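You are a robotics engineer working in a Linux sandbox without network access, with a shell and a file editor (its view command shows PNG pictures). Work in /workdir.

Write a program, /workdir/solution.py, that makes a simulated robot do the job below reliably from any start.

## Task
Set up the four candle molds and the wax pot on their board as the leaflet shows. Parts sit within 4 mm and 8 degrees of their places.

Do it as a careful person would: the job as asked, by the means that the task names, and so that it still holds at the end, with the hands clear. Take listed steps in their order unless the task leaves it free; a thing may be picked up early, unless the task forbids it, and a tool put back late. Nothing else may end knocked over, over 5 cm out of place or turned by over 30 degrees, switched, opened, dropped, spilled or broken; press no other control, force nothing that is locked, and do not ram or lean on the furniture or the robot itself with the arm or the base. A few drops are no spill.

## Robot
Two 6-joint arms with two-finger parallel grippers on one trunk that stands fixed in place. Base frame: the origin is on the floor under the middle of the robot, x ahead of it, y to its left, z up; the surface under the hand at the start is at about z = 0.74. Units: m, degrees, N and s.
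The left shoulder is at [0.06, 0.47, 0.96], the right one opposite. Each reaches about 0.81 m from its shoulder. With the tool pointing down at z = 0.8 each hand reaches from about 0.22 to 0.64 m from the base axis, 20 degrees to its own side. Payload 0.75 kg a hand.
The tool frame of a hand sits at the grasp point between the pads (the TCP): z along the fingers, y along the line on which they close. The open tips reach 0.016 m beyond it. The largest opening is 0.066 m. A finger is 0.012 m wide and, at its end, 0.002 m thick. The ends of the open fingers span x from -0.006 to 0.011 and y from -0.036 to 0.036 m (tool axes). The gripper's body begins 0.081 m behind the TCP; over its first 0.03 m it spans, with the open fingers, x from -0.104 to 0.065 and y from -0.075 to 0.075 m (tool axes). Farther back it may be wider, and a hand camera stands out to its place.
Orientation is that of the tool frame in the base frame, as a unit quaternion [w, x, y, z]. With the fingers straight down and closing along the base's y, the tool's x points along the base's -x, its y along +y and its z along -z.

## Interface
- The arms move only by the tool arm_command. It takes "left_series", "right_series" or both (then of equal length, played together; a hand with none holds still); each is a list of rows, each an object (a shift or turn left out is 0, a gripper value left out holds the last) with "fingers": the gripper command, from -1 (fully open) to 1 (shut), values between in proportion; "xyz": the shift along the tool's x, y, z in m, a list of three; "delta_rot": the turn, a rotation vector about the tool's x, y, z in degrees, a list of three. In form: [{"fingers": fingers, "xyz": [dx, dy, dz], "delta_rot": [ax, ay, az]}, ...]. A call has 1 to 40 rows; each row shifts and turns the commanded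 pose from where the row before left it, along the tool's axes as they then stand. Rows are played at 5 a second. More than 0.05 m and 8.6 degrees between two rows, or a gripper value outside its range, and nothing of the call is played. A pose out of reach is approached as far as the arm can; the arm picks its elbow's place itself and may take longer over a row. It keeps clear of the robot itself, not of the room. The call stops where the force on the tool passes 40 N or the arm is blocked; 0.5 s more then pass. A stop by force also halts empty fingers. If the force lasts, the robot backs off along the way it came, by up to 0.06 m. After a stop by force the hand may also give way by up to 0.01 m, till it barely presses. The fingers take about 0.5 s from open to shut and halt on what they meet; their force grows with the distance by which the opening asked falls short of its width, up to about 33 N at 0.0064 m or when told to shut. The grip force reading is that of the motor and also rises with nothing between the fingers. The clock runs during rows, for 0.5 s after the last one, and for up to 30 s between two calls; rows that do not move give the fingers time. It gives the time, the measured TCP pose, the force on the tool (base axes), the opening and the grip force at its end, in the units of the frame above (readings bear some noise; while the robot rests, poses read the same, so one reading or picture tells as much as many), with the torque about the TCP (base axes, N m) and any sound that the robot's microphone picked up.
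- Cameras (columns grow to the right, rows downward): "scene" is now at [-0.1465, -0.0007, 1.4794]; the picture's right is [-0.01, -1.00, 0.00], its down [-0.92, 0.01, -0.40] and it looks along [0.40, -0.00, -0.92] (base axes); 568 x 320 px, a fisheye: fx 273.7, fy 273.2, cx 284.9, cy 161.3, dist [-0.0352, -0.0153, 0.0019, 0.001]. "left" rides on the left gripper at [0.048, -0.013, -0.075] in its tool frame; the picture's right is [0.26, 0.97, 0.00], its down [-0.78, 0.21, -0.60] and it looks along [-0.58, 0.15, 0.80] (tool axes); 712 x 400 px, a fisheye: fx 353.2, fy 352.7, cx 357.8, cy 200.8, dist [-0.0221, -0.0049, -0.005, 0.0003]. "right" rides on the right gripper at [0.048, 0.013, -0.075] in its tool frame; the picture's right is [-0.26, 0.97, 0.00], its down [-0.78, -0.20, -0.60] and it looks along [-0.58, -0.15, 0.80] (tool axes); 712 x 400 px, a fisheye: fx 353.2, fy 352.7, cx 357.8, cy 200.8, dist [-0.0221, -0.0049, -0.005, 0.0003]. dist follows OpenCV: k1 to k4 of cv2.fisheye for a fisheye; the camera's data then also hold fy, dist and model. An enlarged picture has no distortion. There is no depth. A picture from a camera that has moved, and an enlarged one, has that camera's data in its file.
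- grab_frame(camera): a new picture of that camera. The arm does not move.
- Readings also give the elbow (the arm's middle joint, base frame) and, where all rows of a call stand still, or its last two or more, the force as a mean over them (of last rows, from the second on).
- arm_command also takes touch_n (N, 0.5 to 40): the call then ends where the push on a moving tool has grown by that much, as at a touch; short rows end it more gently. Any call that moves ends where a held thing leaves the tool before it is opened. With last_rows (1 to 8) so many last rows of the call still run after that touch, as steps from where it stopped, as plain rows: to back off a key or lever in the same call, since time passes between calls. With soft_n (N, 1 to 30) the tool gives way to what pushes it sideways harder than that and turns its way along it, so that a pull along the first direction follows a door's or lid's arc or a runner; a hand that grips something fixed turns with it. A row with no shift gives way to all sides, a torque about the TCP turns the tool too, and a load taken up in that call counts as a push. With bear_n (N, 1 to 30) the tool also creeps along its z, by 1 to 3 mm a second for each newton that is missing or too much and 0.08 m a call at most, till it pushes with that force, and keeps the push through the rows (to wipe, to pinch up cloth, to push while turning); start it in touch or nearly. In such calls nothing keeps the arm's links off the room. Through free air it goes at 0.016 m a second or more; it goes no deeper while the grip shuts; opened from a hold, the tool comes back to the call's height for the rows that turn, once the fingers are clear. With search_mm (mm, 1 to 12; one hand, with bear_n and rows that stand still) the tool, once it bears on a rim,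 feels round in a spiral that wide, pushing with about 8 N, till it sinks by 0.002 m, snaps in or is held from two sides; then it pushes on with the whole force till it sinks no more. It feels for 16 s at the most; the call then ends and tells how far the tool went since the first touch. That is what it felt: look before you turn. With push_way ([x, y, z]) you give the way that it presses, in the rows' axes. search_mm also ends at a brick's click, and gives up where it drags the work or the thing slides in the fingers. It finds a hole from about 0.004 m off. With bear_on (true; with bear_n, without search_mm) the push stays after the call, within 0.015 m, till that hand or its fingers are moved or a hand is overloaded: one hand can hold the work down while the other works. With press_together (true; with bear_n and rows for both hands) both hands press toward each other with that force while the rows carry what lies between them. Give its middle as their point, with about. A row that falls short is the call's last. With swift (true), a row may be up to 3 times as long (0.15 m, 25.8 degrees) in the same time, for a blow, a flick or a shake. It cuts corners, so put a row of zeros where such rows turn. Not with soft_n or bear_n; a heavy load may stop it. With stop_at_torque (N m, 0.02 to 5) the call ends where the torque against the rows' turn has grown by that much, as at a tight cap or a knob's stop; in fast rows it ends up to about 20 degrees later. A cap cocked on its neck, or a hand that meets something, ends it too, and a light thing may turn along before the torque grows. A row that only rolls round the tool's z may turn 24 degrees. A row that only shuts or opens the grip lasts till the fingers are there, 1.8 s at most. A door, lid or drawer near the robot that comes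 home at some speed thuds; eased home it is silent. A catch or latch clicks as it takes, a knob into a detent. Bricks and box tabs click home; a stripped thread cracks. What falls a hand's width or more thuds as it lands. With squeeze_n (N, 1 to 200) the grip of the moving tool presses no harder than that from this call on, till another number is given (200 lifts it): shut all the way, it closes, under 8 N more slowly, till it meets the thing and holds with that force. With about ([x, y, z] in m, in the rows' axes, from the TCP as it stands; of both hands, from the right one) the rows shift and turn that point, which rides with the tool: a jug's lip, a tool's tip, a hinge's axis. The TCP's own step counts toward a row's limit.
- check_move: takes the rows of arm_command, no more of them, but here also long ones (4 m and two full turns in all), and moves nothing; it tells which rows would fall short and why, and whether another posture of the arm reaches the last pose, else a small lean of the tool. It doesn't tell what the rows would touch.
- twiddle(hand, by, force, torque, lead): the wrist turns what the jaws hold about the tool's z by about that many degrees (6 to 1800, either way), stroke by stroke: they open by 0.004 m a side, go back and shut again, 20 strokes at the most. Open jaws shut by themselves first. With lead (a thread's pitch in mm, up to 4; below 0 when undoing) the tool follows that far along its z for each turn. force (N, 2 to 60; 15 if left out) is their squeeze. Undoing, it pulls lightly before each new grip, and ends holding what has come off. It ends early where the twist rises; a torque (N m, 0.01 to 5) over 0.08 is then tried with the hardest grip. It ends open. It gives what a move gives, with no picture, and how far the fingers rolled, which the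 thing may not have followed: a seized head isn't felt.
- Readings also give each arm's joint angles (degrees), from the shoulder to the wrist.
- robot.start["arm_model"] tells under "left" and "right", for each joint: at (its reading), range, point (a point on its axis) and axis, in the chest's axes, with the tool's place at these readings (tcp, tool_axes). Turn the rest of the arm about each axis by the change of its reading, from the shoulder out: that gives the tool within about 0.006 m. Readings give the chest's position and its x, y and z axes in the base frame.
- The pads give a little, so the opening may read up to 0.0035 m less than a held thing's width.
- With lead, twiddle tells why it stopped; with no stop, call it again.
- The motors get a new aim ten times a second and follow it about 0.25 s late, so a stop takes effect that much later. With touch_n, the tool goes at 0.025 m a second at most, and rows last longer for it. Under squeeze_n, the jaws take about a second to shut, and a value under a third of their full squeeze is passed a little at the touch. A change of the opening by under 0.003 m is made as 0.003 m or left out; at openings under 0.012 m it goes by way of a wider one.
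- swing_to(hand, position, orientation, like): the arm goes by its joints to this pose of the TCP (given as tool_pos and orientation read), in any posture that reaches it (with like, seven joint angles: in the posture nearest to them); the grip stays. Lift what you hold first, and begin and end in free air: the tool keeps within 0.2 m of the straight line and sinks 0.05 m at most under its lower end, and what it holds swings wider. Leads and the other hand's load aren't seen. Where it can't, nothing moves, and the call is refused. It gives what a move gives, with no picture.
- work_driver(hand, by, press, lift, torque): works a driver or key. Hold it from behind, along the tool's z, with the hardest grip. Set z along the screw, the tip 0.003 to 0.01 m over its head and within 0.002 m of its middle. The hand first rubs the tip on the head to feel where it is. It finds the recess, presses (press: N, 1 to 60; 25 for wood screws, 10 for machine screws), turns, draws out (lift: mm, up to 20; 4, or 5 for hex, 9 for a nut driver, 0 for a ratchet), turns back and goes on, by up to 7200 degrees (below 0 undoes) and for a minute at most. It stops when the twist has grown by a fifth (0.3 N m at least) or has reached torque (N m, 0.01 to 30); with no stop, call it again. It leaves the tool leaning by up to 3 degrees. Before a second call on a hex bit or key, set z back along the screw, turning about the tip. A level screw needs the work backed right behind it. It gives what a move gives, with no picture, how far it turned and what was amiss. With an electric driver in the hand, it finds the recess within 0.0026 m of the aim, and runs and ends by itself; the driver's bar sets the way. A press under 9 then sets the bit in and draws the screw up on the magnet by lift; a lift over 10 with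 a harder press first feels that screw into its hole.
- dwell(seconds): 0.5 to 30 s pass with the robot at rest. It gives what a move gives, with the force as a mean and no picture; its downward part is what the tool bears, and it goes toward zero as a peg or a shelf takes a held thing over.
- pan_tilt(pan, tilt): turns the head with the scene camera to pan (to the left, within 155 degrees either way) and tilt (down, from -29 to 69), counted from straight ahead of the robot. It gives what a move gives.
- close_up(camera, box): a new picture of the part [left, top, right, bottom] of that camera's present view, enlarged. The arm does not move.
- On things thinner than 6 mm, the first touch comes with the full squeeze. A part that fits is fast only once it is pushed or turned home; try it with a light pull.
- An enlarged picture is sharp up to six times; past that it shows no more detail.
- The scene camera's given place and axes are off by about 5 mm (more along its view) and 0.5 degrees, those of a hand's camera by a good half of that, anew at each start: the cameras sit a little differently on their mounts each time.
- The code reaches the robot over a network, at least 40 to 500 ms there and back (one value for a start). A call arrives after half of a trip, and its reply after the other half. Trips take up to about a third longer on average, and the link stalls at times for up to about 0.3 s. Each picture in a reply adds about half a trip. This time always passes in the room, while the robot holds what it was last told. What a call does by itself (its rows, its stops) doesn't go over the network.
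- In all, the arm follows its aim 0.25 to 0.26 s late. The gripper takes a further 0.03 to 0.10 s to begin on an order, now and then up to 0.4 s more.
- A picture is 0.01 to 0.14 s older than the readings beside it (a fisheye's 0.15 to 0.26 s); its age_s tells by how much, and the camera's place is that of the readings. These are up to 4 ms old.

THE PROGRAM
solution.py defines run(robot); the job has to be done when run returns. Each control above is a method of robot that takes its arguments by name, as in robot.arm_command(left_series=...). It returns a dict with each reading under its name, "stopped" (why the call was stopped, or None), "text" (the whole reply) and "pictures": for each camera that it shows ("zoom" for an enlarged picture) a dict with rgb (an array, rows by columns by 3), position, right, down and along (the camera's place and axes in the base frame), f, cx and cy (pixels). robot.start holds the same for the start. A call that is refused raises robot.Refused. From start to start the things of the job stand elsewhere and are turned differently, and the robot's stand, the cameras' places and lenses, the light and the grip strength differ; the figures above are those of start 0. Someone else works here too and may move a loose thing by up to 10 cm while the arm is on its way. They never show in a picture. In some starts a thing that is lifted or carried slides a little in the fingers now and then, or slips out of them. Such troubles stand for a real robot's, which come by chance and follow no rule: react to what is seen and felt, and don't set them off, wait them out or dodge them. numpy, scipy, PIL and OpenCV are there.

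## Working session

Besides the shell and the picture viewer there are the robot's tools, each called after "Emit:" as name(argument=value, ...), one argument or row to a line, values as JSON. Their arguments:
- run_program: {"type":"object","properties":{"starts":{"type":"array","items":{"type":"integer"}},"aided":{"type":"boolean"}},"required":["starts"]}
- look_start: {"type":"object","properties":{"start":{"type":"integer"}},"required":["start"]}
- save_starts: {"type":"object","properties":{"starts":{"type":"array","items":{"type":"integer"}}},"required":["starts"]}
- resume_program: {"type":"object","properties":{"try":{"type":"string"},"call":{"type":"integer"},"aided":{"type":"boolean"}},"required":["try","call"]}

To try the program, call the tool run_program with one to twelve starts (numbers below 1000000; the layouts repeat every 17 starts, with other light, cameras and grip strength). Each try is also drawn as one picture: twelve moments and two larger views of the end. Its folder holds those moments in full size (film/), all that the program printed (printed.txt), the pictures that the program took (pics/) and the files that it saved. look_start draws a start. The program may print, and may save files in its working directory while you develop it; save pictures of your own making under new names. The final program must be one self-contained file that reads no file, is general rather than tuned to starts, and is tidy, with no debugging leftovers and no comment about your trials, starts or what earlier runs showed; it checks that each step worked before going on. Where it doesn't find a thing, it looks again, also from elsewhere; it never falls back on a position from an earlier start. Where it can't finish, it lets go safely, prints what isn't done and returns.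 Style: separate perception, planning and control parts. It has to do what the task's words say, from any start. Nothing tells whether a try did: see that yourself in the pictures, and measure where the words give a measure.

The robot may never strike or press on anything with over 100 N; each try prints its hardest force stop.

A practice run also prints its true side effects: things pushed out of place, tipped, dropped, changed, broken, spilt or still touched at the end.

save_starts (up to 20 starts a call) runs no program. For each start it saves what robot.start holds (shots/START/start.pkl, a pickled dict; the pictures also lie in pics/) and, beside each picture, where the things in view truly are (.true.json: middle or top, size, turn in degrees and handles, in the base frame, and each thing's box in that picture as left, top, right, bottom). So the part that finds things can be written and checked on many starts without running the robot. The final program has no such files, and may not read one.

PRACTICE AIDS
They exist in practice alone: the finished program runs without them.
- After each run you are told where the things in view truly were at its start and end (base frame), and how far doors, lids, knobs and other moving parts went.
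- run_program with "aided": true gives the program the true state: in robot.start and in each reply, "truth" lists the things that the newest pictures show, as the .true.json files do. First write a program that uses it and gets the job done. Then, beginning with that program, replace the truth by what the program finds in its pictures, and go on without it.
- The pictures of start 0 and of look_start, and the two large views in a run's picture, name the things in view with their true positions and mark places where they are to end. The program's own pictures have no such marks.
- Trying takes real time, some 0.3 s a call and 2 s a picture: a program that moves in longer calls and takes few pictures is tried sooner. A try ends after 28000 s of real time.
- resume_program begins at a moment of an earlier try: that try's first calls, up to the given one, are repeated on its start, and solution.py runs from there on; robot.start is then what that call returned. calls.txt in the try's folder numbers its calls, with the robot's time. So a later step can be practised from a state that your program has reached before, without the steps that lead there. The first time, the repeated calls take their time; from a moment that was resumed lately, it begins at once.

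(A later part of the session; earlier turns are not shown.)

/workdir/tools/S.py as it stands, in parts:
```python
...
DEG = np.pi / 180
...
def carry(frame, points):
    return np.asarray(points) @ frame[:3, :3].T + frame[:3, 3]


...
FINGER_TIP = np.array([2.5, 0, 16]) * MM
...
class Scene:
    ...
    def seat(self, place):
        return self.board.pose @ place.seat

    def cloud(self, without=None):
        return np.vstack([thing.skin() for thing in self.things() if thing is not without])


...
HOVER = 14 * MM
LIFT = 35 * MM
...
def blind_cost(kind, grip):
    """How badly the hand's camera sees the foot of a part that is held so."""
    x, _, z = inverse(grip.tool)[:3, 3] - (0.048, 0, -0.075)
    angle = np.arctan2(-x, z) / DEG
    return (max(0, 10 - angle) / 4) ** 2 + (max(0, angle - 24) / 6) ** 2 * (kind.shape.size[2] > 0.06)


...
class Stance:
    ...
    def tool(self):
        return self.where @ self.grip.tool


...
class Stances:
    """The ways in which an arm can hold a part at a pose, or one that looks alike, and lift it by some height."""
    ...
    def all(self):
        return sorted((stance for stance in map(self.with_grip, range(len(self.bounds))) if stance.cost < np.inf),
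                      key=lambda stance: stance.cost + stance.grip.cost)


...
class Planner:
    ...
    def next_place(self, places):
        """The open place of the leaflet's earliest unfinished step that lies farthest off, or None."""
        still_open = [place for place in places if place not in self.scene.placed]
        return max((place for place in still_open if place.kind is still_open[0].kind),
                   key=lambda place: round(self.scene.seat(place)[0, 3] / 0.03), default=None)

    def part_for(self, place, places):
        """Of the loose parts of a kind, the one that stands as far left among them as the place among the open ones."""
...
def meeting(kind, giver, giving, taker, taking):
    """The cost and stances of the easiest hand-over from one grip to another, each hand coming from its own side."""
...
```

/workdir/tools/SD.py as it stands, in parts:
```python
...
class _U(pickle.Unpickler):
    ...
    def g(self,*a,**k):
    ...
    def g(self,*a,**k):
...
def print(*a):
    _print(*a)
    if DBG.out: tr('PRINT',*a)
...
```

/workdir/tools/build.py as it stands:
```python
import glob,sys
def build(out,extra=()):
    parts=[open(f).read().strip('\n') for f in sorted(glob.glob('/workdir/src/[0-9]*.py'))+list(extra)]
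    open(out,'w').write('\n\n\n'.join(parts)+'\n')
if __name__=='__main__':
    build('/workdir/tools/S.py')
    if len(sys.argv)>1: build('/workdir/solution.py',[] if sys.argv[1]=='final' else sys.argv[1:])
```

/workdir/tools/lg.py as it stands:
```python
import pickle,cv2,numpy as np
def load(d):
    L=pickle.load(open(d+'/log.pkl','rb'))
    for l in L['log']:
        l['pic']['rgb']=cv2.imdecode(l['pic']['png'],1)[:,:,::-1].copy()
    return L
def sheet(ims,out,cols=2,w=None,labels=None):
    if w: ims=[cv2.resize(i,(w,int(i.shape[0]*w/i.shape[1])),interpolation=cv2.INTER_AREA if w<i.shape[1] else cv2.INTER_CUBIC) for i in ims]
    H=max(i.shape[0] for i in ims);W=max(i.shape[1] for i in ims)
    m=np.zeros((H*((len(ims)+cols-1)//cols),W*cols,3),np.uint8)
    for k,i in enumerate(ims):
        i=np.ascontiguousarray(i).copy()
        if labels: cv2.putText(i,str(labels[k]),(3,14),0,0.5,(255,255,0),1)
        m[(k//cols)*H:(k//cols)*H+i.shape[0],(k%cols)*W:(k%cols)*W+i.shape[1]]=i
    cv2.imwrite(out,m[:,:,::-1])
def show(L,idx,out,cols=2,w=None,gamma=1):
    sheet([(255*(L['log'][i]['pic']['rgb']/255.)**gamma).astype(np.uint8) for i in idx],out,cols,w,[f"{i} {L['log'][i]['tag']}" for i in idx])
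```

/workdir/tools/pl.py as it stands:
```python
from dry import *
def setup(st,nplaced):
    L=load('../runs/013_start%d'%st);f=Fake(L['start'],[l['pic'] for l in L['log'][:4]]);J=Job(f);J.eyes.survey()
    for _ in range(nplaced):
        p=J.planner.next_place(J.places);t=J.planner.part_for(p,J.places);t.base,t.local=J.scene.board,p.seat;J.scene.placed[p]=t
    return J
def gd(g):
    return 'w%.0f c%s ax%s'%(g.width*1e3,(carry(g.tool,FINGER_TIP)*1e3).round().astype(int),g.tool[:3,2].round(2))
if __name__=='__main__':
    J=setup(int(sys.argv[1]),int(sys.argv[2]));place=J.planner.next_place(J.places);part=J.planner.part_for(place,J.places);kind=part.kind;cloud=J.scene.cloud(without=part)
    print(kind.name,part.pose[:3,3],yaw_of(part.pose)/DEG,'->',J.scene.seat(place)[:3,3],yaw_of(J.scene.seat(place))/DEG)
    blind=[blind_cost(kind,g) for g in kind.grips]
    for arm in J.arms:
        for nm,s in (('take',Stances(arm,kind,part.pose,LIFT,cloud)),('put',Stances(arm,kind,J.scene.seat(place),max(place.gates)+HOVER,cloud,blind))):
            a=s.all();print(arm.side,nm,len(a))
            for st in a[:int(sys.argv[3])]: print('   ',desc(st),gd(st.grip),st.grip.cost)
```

```bash
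cd /workdir/tools; export OMP_NUM_THREADS=1 OPENBLAS_NUM_THREADS=1; cat > t43.py <<'E'
from pl import *
J=setup(int(sys.argv[1]),int(sys.argv[2]));place=J.planner.next_place(J.places);part=J.planner.part_for(place,J.places);kind=part.kind;cloud=J.scene.cloud(without=part)
blind=[blind_cost(kind,g) for g in kind.grips]
l,r=J.arms
takes=Stances(l,kind,part.pose,LIFT,cloud).all();puts=Stances(r,kind,J.scene.seat(place),max(place.gates)+HOVER,cloud,blind).all()
def g2(g):
    c=carry(g.tool,FINGER_TIP)*1e3; s=1 if c[0]>=-0.1 else -1
    return 'w%.0f x%.0f z%.0f t%.0f cam%+d'%(g.width*1e3,abs(c[0]),c[2],np.arctan2(-g.tool[0,2],-g.tool[2,2])/DEG,np.sign(g.tool[0,0]))
print('puts',[(g2(p.grip),round(p.cost,1)) for p in puts[:40:2]])
for t in takes:
    if carry(t.grip.tool,FINGER_TIP)[2]<0.08:
        b=min(((meeting(kind,l,t.grip,r,p.grip)[0]+p.cost+p.grip.cost,g2(p.grip)) for p in puts[:60]))
        print(g2(t.grip),'%.1f'%t.cost,'%.1f'%b[0],b[1])
E
python3 t43.py 21 1
```

```text
puts [('w4 x0 z87 t15 cam-1', np.float64(0.5)), ('w4 x0 z87 t20 cam-1', np.float64(0.8)), ('w4 x0 z87 t-15 cam-1', np.float64(1.0)), ('w4 x0 z87 t10 cam-1', np.float64(1.2)), ('w4 x0 z87 t25 cam-1', np.float64(1.3)), ('w4 x0 z87 t-10 cam-1', np.float64(1.6)), ('w4 x0 z87 t-20 cam-1', np.float64(2.2)), ('w4 x0 z87 t30 cam-1', np.float64(2.2)), ('w59 x0 z90 t-0 cam-1', np.float64(0.5)), ('w59 x0 z90 t-0 cam-1', np.float64(0.9)), ('w59 x0 z90 t0 cam-1', np.float64(1.0)), ('w59 x0 z90 t-0 cam+1', np.float64(1.1)), ('w59 x0 z90 t-0 cam+1', np.float64(1.2)), ('w4 x20 z68 t10 cam+1', np.float64(0.2)), ('w4 x20 z68 t15 cam+1', np.float64(0.4)), ('w4 x0 z87 t35 cam-1', np.float64(3.5)), ('w59 x0 z90 t0 cam-1', np.float64(1.5)), ('w4 x20 z68 t5 cam-1', np.float64(0.6)), ('w4 x20 z68 t20 cam-1', np.float64(0.7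)), ('w4 x20 z45 t10 cam+1', np.float64(0.8))]
w4 x20 z68 t-0 cam-1 0.0 inf w4 x0 z87 t-10 cam+1
w4 x20 z68 t-0 cam+1 0.0 inf w4 x0 z87 t-10 cam+1
w4 x20 z68 t-5 cam+1 0.0 inf w4 x0 z87 t-10 cam+1
w4 x20 z68 t-5 cam-1 0.0 inf w4 x0 z87 t-10 cam+1
w4 x19 z68 t5 cam+1 0.0 inf w4 x0 z87 t-10 cam+1
w4 x20 z68 t5 cam-1 0.1 inf w4 x0 z87 t-10 cam+1
w4 x20 z68 t-10 cam-1 0.2 inf w4 x0 z87 t-10 cam+1
w4 x20 z68 t-10 cam+1 0.2 inf w4 x0 z87 t-10 cam+1
w4 x20 z68 t10 cam+1 0.2 inf w4 x0 z87 t-10 cam+1
w4 x20 z68 t-15 cam-1 0.4 inf w4 x0 z87 t-10 cam+1
w4 x20 z68 t15 cam+1 0.4 inf w4 x0 z87 t-10 cam+1
w4 x20 z68 t-15 cam+1 0.5 inf w4 x0 z87 t-10 cam+1
w4 x20 z68 t-20 cam-1 1.0 inf w4 x0 z87 t-10 cam+1
w4 x20 z68 t20 cam+1 1.3 inf w4 x0 z87 t-10 cam+1
w4 x20 z68 t10 cam-1 1.6 inf w4 x0 z87 t-10 cam+1
w4 x20 z68 t15 cam-1 1.7 inf w4 x0 z87 t-10 cam+1
w4 x20 z68 t20 cam-1 2.3 inf w4 x0 z87 t-10 cam+1
w4 x20 z68 t-20 cam+1 2.5 inf w4 x0 z87 t-10 cam+1
w4 x20 z68 t-25 cam-1 2.7 inf w4 x0 z87 t-10 cam+1
w4 x20 z68 t25 cam+1 2.8 inf w4 x0 z87 t-10 cam+1
w4 x19 z68 t25 cam-1 3.5 inf w4 x0 z87 t-10 cam+1
w4 x20 z68 t-25 cam+1 3.8 inf w4 x0 z87 t-10 cam+1
w4 x20 z45 t-0 cam-1 4.0 inf w4 x0 z87 t-10 cam+1
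w4 x20 z45 t-0 cam+1 4.0 inf w4 x0 z87 t-10 cam+1
w4 x20 z45 t-5 cam+1 4.0 inf w4 x0 z87 t-10 cam+1
w4 x20 z45 t-5 cam-1 4.0 inf w4 x0 z87 t-10 cam+1
w4 x19 z45 t5 cam+1 4.0 inf w4 x0 z87 t-10 cam+1
w4 x20 z45 t5 cam-1 4.0 inf w4 x0 z87 t-10 cam+1
w4 x20 z45 t10 cam+1 4.2 inf w4 x0 z87 t-10 cam+1
w4 x20 z45 t15 cam+1 4.2 inf w4 x0 z87 t-10 cam+1
w4 x20 z45 t-10 cam-1 4.6 inf w4 x0 z87 t-10 cam+1
w4 x20 z68 t30 cam+1 4.9 inf w4 x0 z87 t-10 cam+1
w4 x20 z45 t-15 cam+1 5.2 inf w4 x0 z87 t-10 cam+1
w4 x20 z45 t-10 cam+1 5.2 inf w4 x0 z87 t-10 cam+1
w4 x20 z68 t30 cam-1 5.2 inf w4 x0 z87 t-10 cam+1
w4 x20 z68 t-30 cam-1 5.2 inf w4 x0 z87 t-10 cam+1
w4 x20 z45 t20 cam+1 5.3 inf w4 x0 z87 t-10 cam+1
w4 x20 z45 t10 cam-1 5.4 inf w4 x0 z87 t-10 cam+1
w4 x20 z45 t-15 cam-1 5.4 inf w4 x0 z87 t-10 cam+1
w4 x20 z45 t15 cam-1 5.8 inf w4 x0 z87 t-10 cam+1
w4 x20 z68 t-30 cam+1 5.9 inf w4 x0 z87 t-10 cam+1
w4 x20 z45 t-20 cam-1 5.9 inf w4 x0 z87 t-10 cam+1
w4 x20 z45 t20 cam-1 6.2 inf w4 x0 z87 t-10 cam+1
w4 x20 z45 t25 cam+1 6.4 inf w4 x0 z87 t-10 cam+1
w4 x20 z45 t-20 cam+1 7.1 inf w4 x0 z87 t-10 cam+1
w4 x20 z45 t-25 cam-1 7.5 inf w4 x0 z87 t-10 cam+1
w4 x19 z45 t25 cam-1 7.7 7.7 w4 x20 z68 t30 cam+1
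w4 x20 z45 t-25 cam+1 8.3 inf w4 x0 z87 t-10 cam+1
w4 x20 z45 t-30 cam-1 9.7 inf w4 x0 z87 t-10 cam+1
w4 x20 z45 t-30 cam+1 10.3 inf w4 x0 z87 t-10 cam+1
w4 x20 z45 t55 cam-1 10.7 1.8 w4 x0 z87 t-15 cam-1
w4 x20 z68 t55 cam-1 10.8 3.2 w4 x0 z87 t-15 cam-1
w4 x20 z68 t50 cam-1 10.8 4.6 w4 x0 z87 t-20 cam-1
w4 x20 z45 t50 cam-1 10.9 2.6 w4 x0 z87 t-15 cam-1
w4 x20 z68 t60 cam-1 11.0 2.9 w4 x0 z87 t-15 cam-1
w4 x20 z68 t50 cam+1 11.2 5.1 w4 x20 z68 t20 cam-1
w4 x20 z45 t50 cam+1 11.5 6.0 w4 x19 z68 t25 cam-1
w4 x20 z68 t55 cam+1 11.7 4.4 w4 x0 z87 t-25 cam+1
w4 x20 z45 t55 cam+1 12.0 4.9 w4 x0 z87 t-30 cam+1
w4 x20 z68 t60 cam+1 12.4 3.9 w4 x0 z87 t-20 cam+1
w4 x20 z68 t-55 cam+1 15.2 inf w4 x0 z87 t-10 cam+1
w4 x20 z68 t-60 cam+1 15.2 inf w4 x0 z87 t-10 cam+1
w4 x20 z68 t-55 cam-1 15.8 inf w4 x0 z87 t-10 cam+1
w4 x20 z68 t-60 cam-1 16.4 inf w4 x0 z87 t-10 cam+1
w4 x20 z45 t-55 cam-1 17.0 inf w4 x0 z87 t-10 cam+1
w4 x20 z45 t-60 cam-1 18.0 inf w4 x0 z87 t-10 cam+1
```

```bash
cd /workdir/tools; export OMP_NUM_THREADS=1 OPENBLAS_NUM_THREADS=1; python3 build.py dbg.py; cat st.py
```

```text
import sys,glob,re,numpy as np
# st.py run-prefix : one line per run with notable events
for d in sorted(glob.glob('/workdir/runs/%s*'%sys.argv[1])):
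    out=[];part='';gate='';tries=0;lo={}
    L=open(d+'/trace.txt').read().split('\n')
    for l in L:
        m=re.match(r'\s*(\d+)\s+[\d.]+\s+(\S+)\s*(.*)',l)
        if not m:
            if l and not l.startswith(' '): out.append(l[:110])
            continue
        n,w,r=m.groups()
        if w=='fill': part=r.split(' (')[0]
        if w=='pass_gate': gate=r;tries=0
        if w=='lower':
            tries+=1
            if tries>1: out.append('%s:%s%s#%d'%(n,part,gate,tries))
            f=np.abs(np.array(re.search(r'F\[(.*?)\]',r).group(1).split(),float)).max()
            if f>11: out.append('%s:%s F%d'%(n,part,f))
        if w in('PRINT',) and not r.startswith(('placed','Placed','EXC')): out.append('%s:%s %s'%(n,part,r.replace('; the commanded pose is now the measured one','')[:100]))
        if w=='SOUND': out.append('%s:%s %s'%(n,part,r[:60]))
        if w in('hand_over','set_aside'): out.append('%s:%s %s'%(n,part,w))
        if w in('WATCH','CHECK_LOAD','FIND_PART','IS_SEATED'):
            for k,s in re.findall(r'(?:\b([Lbrp])|\| \S+ \S*\s*)(\d\.\d\d)/\d\d',r):
                key=w[:2]+k+('.'+part[:8] if k in('','L') else '')
                if float(s)<lo.get(key,(9,))[0]: lo[key]=(float(s),n)
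            m=re.search(r'dh\((.*?)\)\((.*?)\)',r)
            if m:
                a,b=[np.array(x.split(),float) for x in m.groups()]
                if np.abs(a).max()>2 or np.abs(b).max()>3: out.append('%s:%s dh%s%s'%(n,part,a,b))
    print(d.split('/')[-1],'; '.join(out))
    print('    low:',' '.join('%s=%.2f@%s'%(k,*v) for k,v in sorted(lo.items(),key=lambda x:x[1])[:6] if v[0]<0.6))
```

Emit:
run_program(
  starts=[21,28],
  aided=true,
)

```text
start 21: the program ran to its end; ended at 1273 s after 506 calls; force stops 0; side effects: none; picture: runs/025_start21/film.png
truly, at the start (base frame, m): mold board middle [0.604, -0.043, 0.757], turned 81.0 degrees; floor seal middle [0.458, -0.079, 0.748], turned -9.0 degrees; side panel middle [0.571, 0.384, 0.794], turned 4.0 degrees; side panel middle [0.574, 0.342, 0.794], turned 4.0 degrees; side panel middle [0.577, 0.301, 0.794], turned 4.0 degrees; side panel middle [0.58, 0.259, 0.794], turned 4.0 degrees; clamp collar middle [0.456, 0.149, 0.752], turned -99.0 degrees; long bridge middle [0.468, 0.347, 0.749], turned -150.0 degrees; long wick pin middle [0.397, 0.425, 0.801], turned -113.0 degrees; votive mold middle [0.542, -0.419, 0.765], turned 162.0 degrees; short wick pin middle [0.378, 0.163, 0.78], turned 24.0 degrees; wick bar middle [0.48, -0.364, 0.749], turned -103.0 degrees; votive mold middle [0.44, -0.215, 0.765], turned -64.0 degrees; short wick pin middle [0.478, 0.038, 0.78], turned -163.0 degrees; wick bar middle [0.407, -0.142, 0.749], turned 2.0 degrees; votive mold middle [0.517, -0.513, 0.765], turned 55.0 degrees
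truly, at the end (base frame, m): mold board middle [0.604, -0.042, 0.757], turned 81.0 degrees; floor seal middle [0.58, -0.191, 0.776], turned -99.0 degrees; side panel middle [0.554, -0.186, 0.798], turned 81.0 degrees; side panel middle [0.585, -0.164, 0.798], turned 171.0 degrees; side panel middle [0.608, -0.195, 0.798], turned -98.0 degrees; side panel middle [0.577, -0.218, 0.798], turned 171.0 degrees; clamp collar middle [0.581, -0.191, 0.85], turned -9.0 degrees; long bridge middle [0.581, -0.191, 0.857], turned 81.0 degrees; long wick pin middle [0.581, -0.19, 0.831], turned 4.0 degrees; votive mold middle [0.542, -0.419, 0.765], turned 162.0 degrees; short wick pin middle [0.378, 0.163, 0.78], turned 24.0 degrees; wick bar middle [0.48, -0.364, 0.749], turned -103.0 degrees; votive mold middle [0.44, -0.215, 0.765], turned -64.0 degrees; short wick pin middle [0.478, 0.038, 0.78], turned -163.0 degrees; wick bar middle [0.407, -0.142, 0.749], turned 2.0 degrees; votive mold middle [0.595, -0.103, 0.773], turned -73.0 degrees
Setback: the collar isn't where it was
Setback: no hand can bring the votive mold to its place
Setback: no hand can bring the votive mold to its place
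Setback: no hand can bring the votive mold to its place
Setback: no hand can bring the votive mold to its place
Setback: no hand can bring the votive mold to its place
placed 9 calls 506 t 1262.8 cpu 186

start 28: the program ran to its end; ended at 1806 s after 735 calls; force stops 0; side effects: none; picture: runs/025_start28/film.png
truly, at the start (base frame, m): mold board middle [0.563, 0.012, 0.757], turned 107.0 degrees; floor seal middle [0.384, 0.04, 0.748], turned 12.0 degrees; side panel middle [0.458, 0.445, 0.794], turned 5.0 degrees; side panel middle [0.462, 0.403, 0.794], turned 5.0 degrees; side panel middle [0.465, 0.361, 0.794], turned 5.0 degrees; side panel middle [0.469, 0.319, 0.794], turned 5.0 degrees; clamp collar middle [0.388, 0.14, 0.752], turned -110.0 degrees; long bridge middle [0.344, 0.356, 0.749], turned 74.0 degrees; long wick pin middle [0.364, 0.44, 0.801], turned -80.0 degrees; votive mold middle [0.314, -0.124, 0.765], turned -14.0 degrees; short wick pin middle [0.305, -0.057, 0.78], turned -54.0 degrees; wick bar middle [0.516, -0.27, 0.749], turned -113.0 degrees; votive mold middle [0.538, -0.455, 0.765], turned -2.0 degrees; short wick pin middle [0.412, -0.116, 0.78], turned -70.0 degrees; wick bar middle [0.58, -0.403, 0.749], turned -7.0 degrees; votive mold middle [0.329, -0.435, 0.765], turned -14.0 degrees
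truly, at the end (base frame, m): mold board middle [0.563, 0.012, 0.757], turned 107.0 degrees; floor seal middle [0.607, -0.131, 0.776], turned -73.0 degrees; side panel middle [0.633, -0.124, 0.798], turned -73.0 degrees; side panel middle [0.599, -0.105, 0.798], turned 17.0 degrees; side panel middle [0.581, -0.14, 0.798], turned 107.0 degrees; side panel middle [0.615, -0.157, 0.798], turned -163.0 degrees; clamp collar middle [0.607, -0.131, 0.85], turned -163.0 degrees; long bridge middle [0.607, -0.132, 0.857], turned 107.0 degrees; long wick pin middle [0.608, -0.132, 0.831], turned -28.0 degrees; votive mold middle [0.542, 0.082, 0.773], turned 17.0 degrees; short wick pin middle [0.543, 0.082, 0.792], turned -37.0 degrees; wick bar middle [0.563, 0.017, 0.803], turned -164.0 degrees; votive mold middle [0.562, 0.017, 0.773], turned -136.0 degrees; short wick pin middle [0.563, 0.017, 0.792], turned -38.0 degrees; wick bar middle [0.582, -0.046, 0.803], turned 16.0 degrees; votive mold middle [0.582, -0.047, 0.773], turned 137.0 degrees
Setback: the votive mold isn't where it was
Setback: the votive mold isn't where it was
Setback: the votive mold isn't where it was
Setback: the votive mold isn't where it was
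Setback: the wick bar isn't where it was
Setback: the wick bar isn't where it was
placed 16 calls 735 t 1805.2 cpu 232
```

```bash
cd /workdir/tools; python3 st.py 025; grep -n "RAISED" -B6 -A3 ../runs/025_start28/trace.txt | grep -v LOST | cut -c1-200 | head -80
```

```text
025_start21 67:wide panel hand_over; 124:wide panel hand_over; 140:wide panel hand_over; 155:wide panel hand_over; 172:wide panel dh[-3.3  0.3 -0.1][-0.1  1.6 -0.9]; 176:wide panel dh[-1.6 -0.3 -6.8][0.1 0.6 0.6]; 203:narrow panel hand_over; 220:narrow panel dh[ 5.  -0.4  0.1][-0.2 -3.1 -0.2]; 254:narrow panel(20.0)#2; 267:narrow panel hand_over; 315:collar Setback: the collar isn't where it was; 331:collar set_aside; 336:collar(20.0)#2; 372:bridge set_aside; 376:bridge dh[-0.2 -0.1 -3.3][ 0.1 -0.7 -0.3]; 378:bridge(10.0)#2; 419:long wick pin hand_over; 422:long wick pin dh[ 2.5  0.1 -0.8][ 0.2 -2.2  0. ]; 488:votive mold Setback: no hand can bring the votive mold to its place; 494:votive mold Setback: no hand can bring the votive mold to its place; 497:votive mold Setback: no hand can bring the votive mold to its place; 500:votive mold Setback: no hand can bring the votive mold to its place; 503:votive mold Setback: no hand can bring the votive mold to its place
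    low: FI.collar=0.00@315 IS.bridge=0.58@408
025_start28 63:floor seal(6.0)#2; 63:floor seal F12; 79:wide panel hand_over; 94:wide panel dh[-2.4  0.2 -6.1][ 0.2 -1.2 -0.1]; 94:wide panel hand_over; 108:wide panel hand_over; 126:wide panel dh[-0.2  4.1 -0. ][2.4 0.1 0.4]; 160:wide panel hand_over; 202:narrow panel hand_over; 266:narrow panel hand_over; 317:collar set_aside; 321:collar(20.0)#2; 356:bridge set_aside; 360:bridge(10.0)#2; 396:long wick pin dh[-0.6 -0.2 -2.6][-0.1 -0.5 -0. ]; 396:long wick pin hand_over; 445:votive mold Setback: the votive mold isn't where it was; 505:votive mold Setback: the votive mold isn't where it was; 513:votive mold Setback: the votive mold isn't where it was; 521:votive mold Setback: the votive mold isn't where it was; 537:votive mold dh[-5.4  0.1  5.1][ 0.1 -0.4 -0. ]; 591:short wick pin dh[-1.9 -0.   5.4][-0.  -0.8  0. ]; 616:short wick pin dh[-0.6 -0.2  4.2][-0.1 -1.1  0. ]; 677:wick bar set_aside; 682:wick bar(4.0)#2; 723:wick bar Setback: the wick bar isn't where it was; 730:wick bar Setback: the wick bar isn't where it was
    low: WAb=0.09@435 FI.votive m=0.14@445 WA.narrow p=0.32@292 FI.wick bar=0.34@723 FIr=0.41@257 WA.wide pan=0.48@130
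306- 438 1106.4       lower n2 to 0.0 off(0.9 -0.1 -0.2) @(-150.4 -0.8 33.8)(-0.0 0.2 74.9) F[-2 -2  0] 
307- 439 1107.4     set_fingers 28.0 -> 27.7 g0.1 F[-1 -2  1]
308- 441 1109.5   IS_SEATED r b0.89/44(0.0 0.0 0.0) | long w 0.94/84 @(-150.0 -0.1 34.0)(-0.4 -0.5 75.0) ERR (0.5 0.3 -0.5) yaw 0.0 tilt 0.6/1 0.3s True
309- 441 1109.5 fill votive mold (-62.0 0.0 8.0)
310- 441 1109.5   take r lean35 c2.1 w45 q[-9 54 62 25 88 51]
311- 442 1111.6     set_fingers 59.0 -> 58.7 g0.0 F[ 0 -1 -1]
312: 445 1126.5     FIND_PART r | votive 0.14/214 @(-430.6 158.6 0.0)(-0.0 -0.0 -166.8)  0.2s RAISED
313- 445 1126.5 PRINT Setback: the votive mold isn't where it was
314- 445 1126.5 recover 
315- 450 1133.3      votive mold (497.8 -416.2 740.0)(0.0 0.0) ERR (0.1 0.5 0.3) yaw 0.0 tilt 0.0/0
--
346- 496 1254.9       lower n4 to 0.0 off(1.8 1.3 0.4) @(6.8 -2.1 8.4)(-0.1 0.6 90.1) F[4 6 5] 
347- 497 1255.9     set_fingers 59.0 -> 59.4 g0.0 F[ 5  6 -2]
348- 499 1258.1   IS_SEATED r b0.98/126(-0.2 0.2 0.2) | votive 0.99/184 @(6.4 0.1 8.0)(0.3 0.1 90.0) ERR (0.2 -0.0 0.3) yaw 0.0 tilt 0.3/0 0.4s True
349- 499 1258.1 fill votive mold (74.0 0.0 8.0)
350- 499 1258.1   take l lean20 c0.6 w45 q[65 58 48  3 56 10]
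351- 500 1260.5     set_fingers 59.0 -> 58.5 g0.0 F[0 0 0]
352: 505 1281.4     FIND_PART l | votive 0.40/248 @(-62.9 276.4 -0.0)(-0.0 -0.0 -166.9) ERR (-5.6 -1.5 0.2) yaw 0.0 tilt 0.0/0 0.2s RAISED
353- 505 1281.4 PRINT Setback: the votive mold isn't where it was
354- 505 1281.4 recover 
355- 510 1292.1      votive mold (311.1 -120.8 740.0)(0.0 0.0) ERR (-2.1 -0.4 0.1) yaw 0.0 tilt 0.0/0
356- 510 1292.1   SURVEY 1.7s
357- 510 1292.1 fill votive mold (74.0 0.0 8.0)
358- 510 1292.1   take l lean20 c0.6 w45 q[65 58 48  3 56 10]
359: 513 1304.8     FIND_PART l | votive 0.38/249 @(-62.1 276.5 0.0)(-0.0 -0.0 -166.9) ERR (-4.8 -1.4 0.3) yaw 0.0 tilt 0.0/0 0.2s RAISED
360- 513 1304.8 PRINT Setback: the votive mold isn't where it was
361- 513 1304.8 recover 
362- 518 1315.6      votive mold (311.1 -120.8 740.0)(-0.0 0.0) ERR (-2.1 -0.4 0.1) yaw 0.0 tilt 0.0/0
363- 518 1315.6   SURVEY 1.7s
364- 518 1315.6 fill votive mold (74.0 0.0 8.0)
365- 518 1315.6   take l lean20 c0.6 w45 q[65 58 48  3 56 10]
366: 521 1328.2     FIND_PART l | votive 0.35/249 @(-63.0 275.8 -0.1)(0.0 -0.0 -166.9) ERR (-5.7 -2.1 0.2) yaw 0.0 tilt 0.0/0 0.2s RAISED
367- 521 1328.2 PRINT Setback: the votive mold isn't where it was
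368- 521 1328.2 recover 
369- 526 1338.9      votive mold (311.1 -120.8 740.0)(-0.0 0.0) ERR (-2.1 -0.3 0.1) yaw 0.0 tilt 0.0/0
--
486- 715 1752.0       lower n1 to 0.0 off(0.9 1.1 0.1) @(6.2 -1.6 54.1)(0.2 0.2 -90.1) F[5 8 4] 
487- 716 1753.0     set_fingers 30.0 -> 30.4 g0.0 F[ 1  2 -1]
488- 718 1755.2   IS_SEATED r b0.98/97(-0.7 0.2 0.0) | wick b 0.92/178 @(5.3 -1.5 54.1)(-0.3 -0.3 -90.7) ERR (0.4 -0.1 0.1) yaw 0.3 tilt 0.4/0 0.3s True
489- 718 1755.2 fill wick bar (74.0 0.0 54.0)
490- 718 1755.2   take l lean15 c0.4 w58 q[ 60  58  53 -11  72 100]
491- 719 1757.0     set_fingers 66.0 -> 66.0 g0.1 F[2 0 0]
492: 723 1775.2     FIND_PART l | wick b 0.34/217 @(38.4 186.5 0.0)(0.0 0.0 -166.6)  0.3s RAISED
493- 723 1775.2 PRINT Setback: the wick bar isn't where it was
494- 723 1775.2 recover 
495- 728 1785.1      wick bar (366.7 -3.6 740.0)(120.3 0.0) 
496- 728 1785.1   SURVEY 1.2s
497- 728 1785.1 fill wick bar (74.0 0.0 54.0)
498- 728 1785.1   take l lean15 c0.4 w58 q[ 60  58  52 -11  72 100]
499: 730 1795.3     FIND_PART l | wick b 0.38/216 @(38.4 186.3 0.0)(0.0 0.0 -166.5)  0.2s RAISED
500- 730 1795.3 PRINT Setback: the wick bar isn't where it was
501- 730 1795.3 recover 
502- 735 1805.2      wick bar (366.7 -3.6 740.0)(120.3 0.0) 
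```

View /workdir/runs/025_start28/film.png

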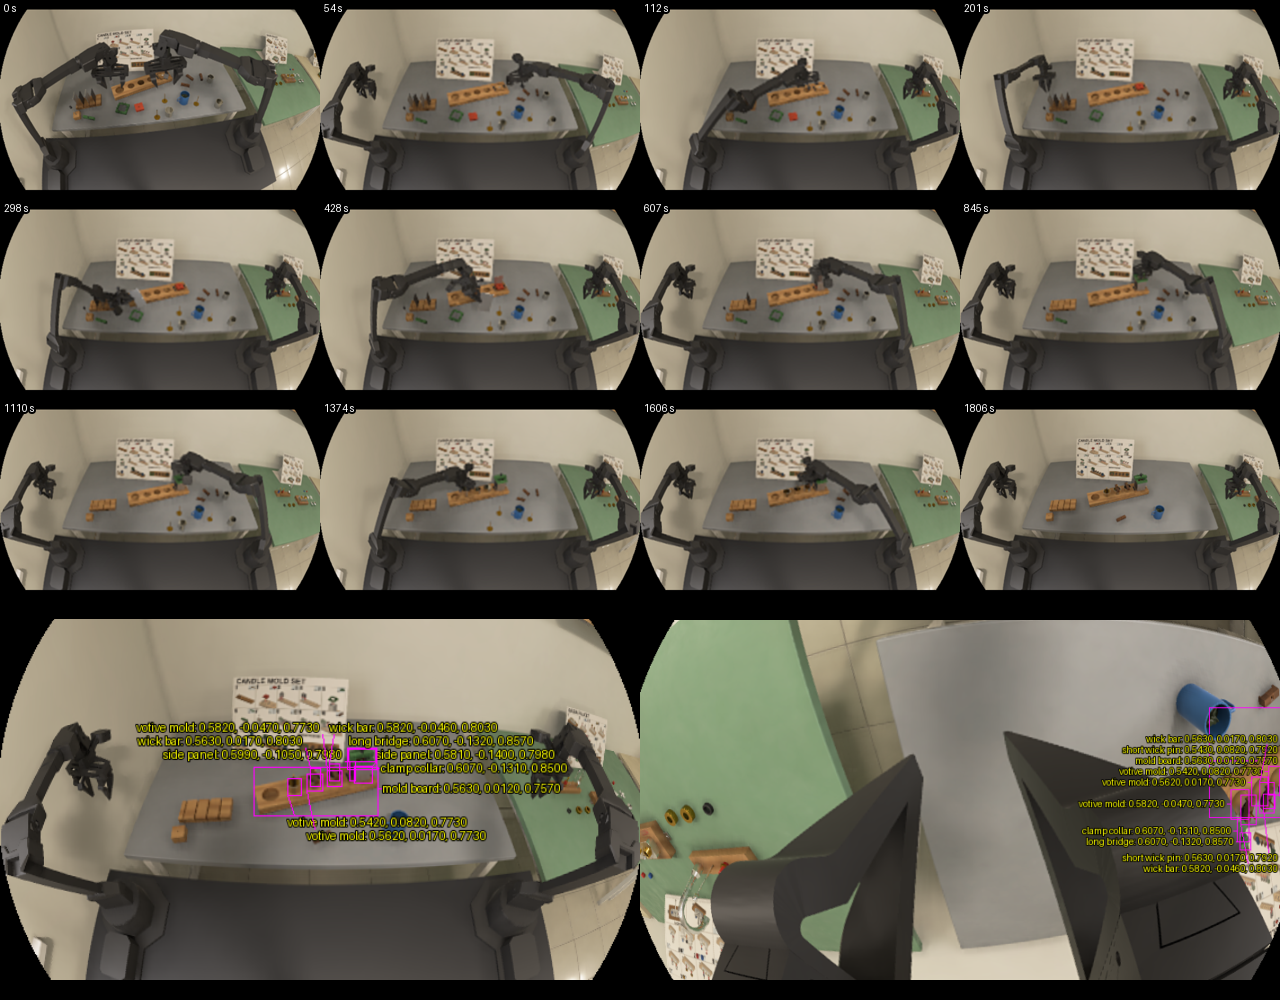

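```bash
cd /workdir/tools; cat ov.py rp.py; python3 ov.py 025_start28 2 600 505 723 435 292; grep -n "CALIB" ../runs/025_start28/trace.txt | cut -c1-150
```

```text
import sys,glob,cv2,numpy as np
from lg import sheet
# ov.py run cols width n1 n2 ...  (prefix r for raw picture)
d=glob.glob('/workdir/runs/%s*'%sys.argv[1])[0];ims=[]
for a in sys.argv[4:]:
    if a[0]=='r': im=(255*(cv2.imread(glob.glob(d+'/pics/%03d_*.png'%int(a[1:]))[0])/255.)**0.7).astype(np.uint8)
    else: im=cv2.imread(glob.glob(d+'/ov/%04d_*.jpg'%int(a))[0])
    ims.append(im[:,:,::-1])
sheet(ims,'/workdir/view/a.png',int(sys.argv[2]),int(sys.argv[3]),sys.argv[4:])
import sys,glob,pickle,json,os,types
sys.path.insert(0,'/workdir/tools')
import build;build.build('/workdir/tools/SD.py',['/workdir/tools/dbg.py'])
from SD import *
import SD
from lg import sheet
class Run:
    Refused=RuntimeError
    def __init__(s,name):
        s.d=glob.glob('/workdir/runs/%s*'%name)[0];s.log=pickle.load(open(s.d+'/calls.pkl','rb'))
        s.pics=sorted(glob.glob(s.d+'/pics/*_zoom.png'));s.zi={};k=0
        for i,(n,a,e) in enumerate(s.log):
            if n=='close_up': s.zi[i]=k;k+=1
        s.i=0
    def reply(s,i):
        n,a,e=s.log[i];e=dict(e);e['pictures']={c:dict(p) for c,p in e['pictures'].items()}
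        for c,p in e['pictures'].items():
            p['rgb']=(cv2.imdecode(p['png'],1) if p.get('png') is not None else cv2.imread(s.pics[s.zi[i]] if c=='zoom' else s.d+'/pics/000_%s.png'%c))[:,:,::-1].copy()
        return e
    def __getattr__(s,name):
        if name.startswith('_') or name=='start': raise AttributeError(name)
        def f(**a):
            assert s.log[s.i][0]==name,(s.i,s.log[s.i][0],name);s.i+=1;return s.reply(s.i-1)
        return f
    def state(s,n):
        f=glob.glob(s.d+'/snap/%04d_*.pkl'%n);f=[x for x in f if 'fill' not in x][0]
        J,a,k=thaw(open(f,'rb').read(),s);s.i=n-1;DBG.job=J;DBG.n=n-1;DBG.out=sys.stdout;DBG.snap=False
        for m,_,e in s.log[:n]:
            if e.get('truth'):
                DBG.last=e['truth'];true_board()
        return J,os.path.basename(f)[5:-4],a,k
    def redo(s,n):
        J,name,a,k=s.state(n);os.chdir('/workdir/tools')
        try: getattr(J.eyes,name)(*a,**k)
        except Trouble as e: print('   trouble',e)
        return J
57:  13   32.5 CALIBRATE r b0.91/421(0.0 0.0 0.0) dT(2.0 3.8 -0.8)6.9 0.4s 
58:  16   44.8 CALIBRATE r b1.00/379(0.0 0.0 0.0) dT(2.8 2.5 4.5)1.1 0.5s 
59:  19   57.8 CALIBRATE r b0.93/420(0.0 0.0 0.0) dT(-1.6 2.1 -0.7)0.4 0.5s 
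60:  21   63.7 CALIBRATE r b0.96/420(0.0 0.0 0.0) dT(0.2 1.3 0.1)0.1 0.5s 
61:  23   66.7 CALIBRATE r b0.92/421(0.0 0.0 0.0) dT(0.5 0.2 0.2)0.1 0.6s 
62:  26   79.4 CALIBRATE l b0.93/420(0.0 0.0 0.0) dT(-3.7 -0.9 -0.2)5.8 0.5s 
63:  29   91.7 CALIBRATE l b0.97/403(0.0 0.0 0.0) dT(-1.4 9.3 -4.6)1.9 0.5s 
64:  31  100.0 CALIBRATE l b0.98/420(0.0 0.0 0.0) dT(1.2 -0.1 -1.2)0.6 0.4s 
65:  33  104.2 CALIBRATE l b0.95/421(0.0 0.0 0.0) dT(0.3 -1.0 0.3)0.2 0.4s 
66:  35  112.4 CALIBRATE l b0.95/420(0.0 0.0 0.0) dT(-2.0 -2.1 -2.3)0.4 0.5s 
```

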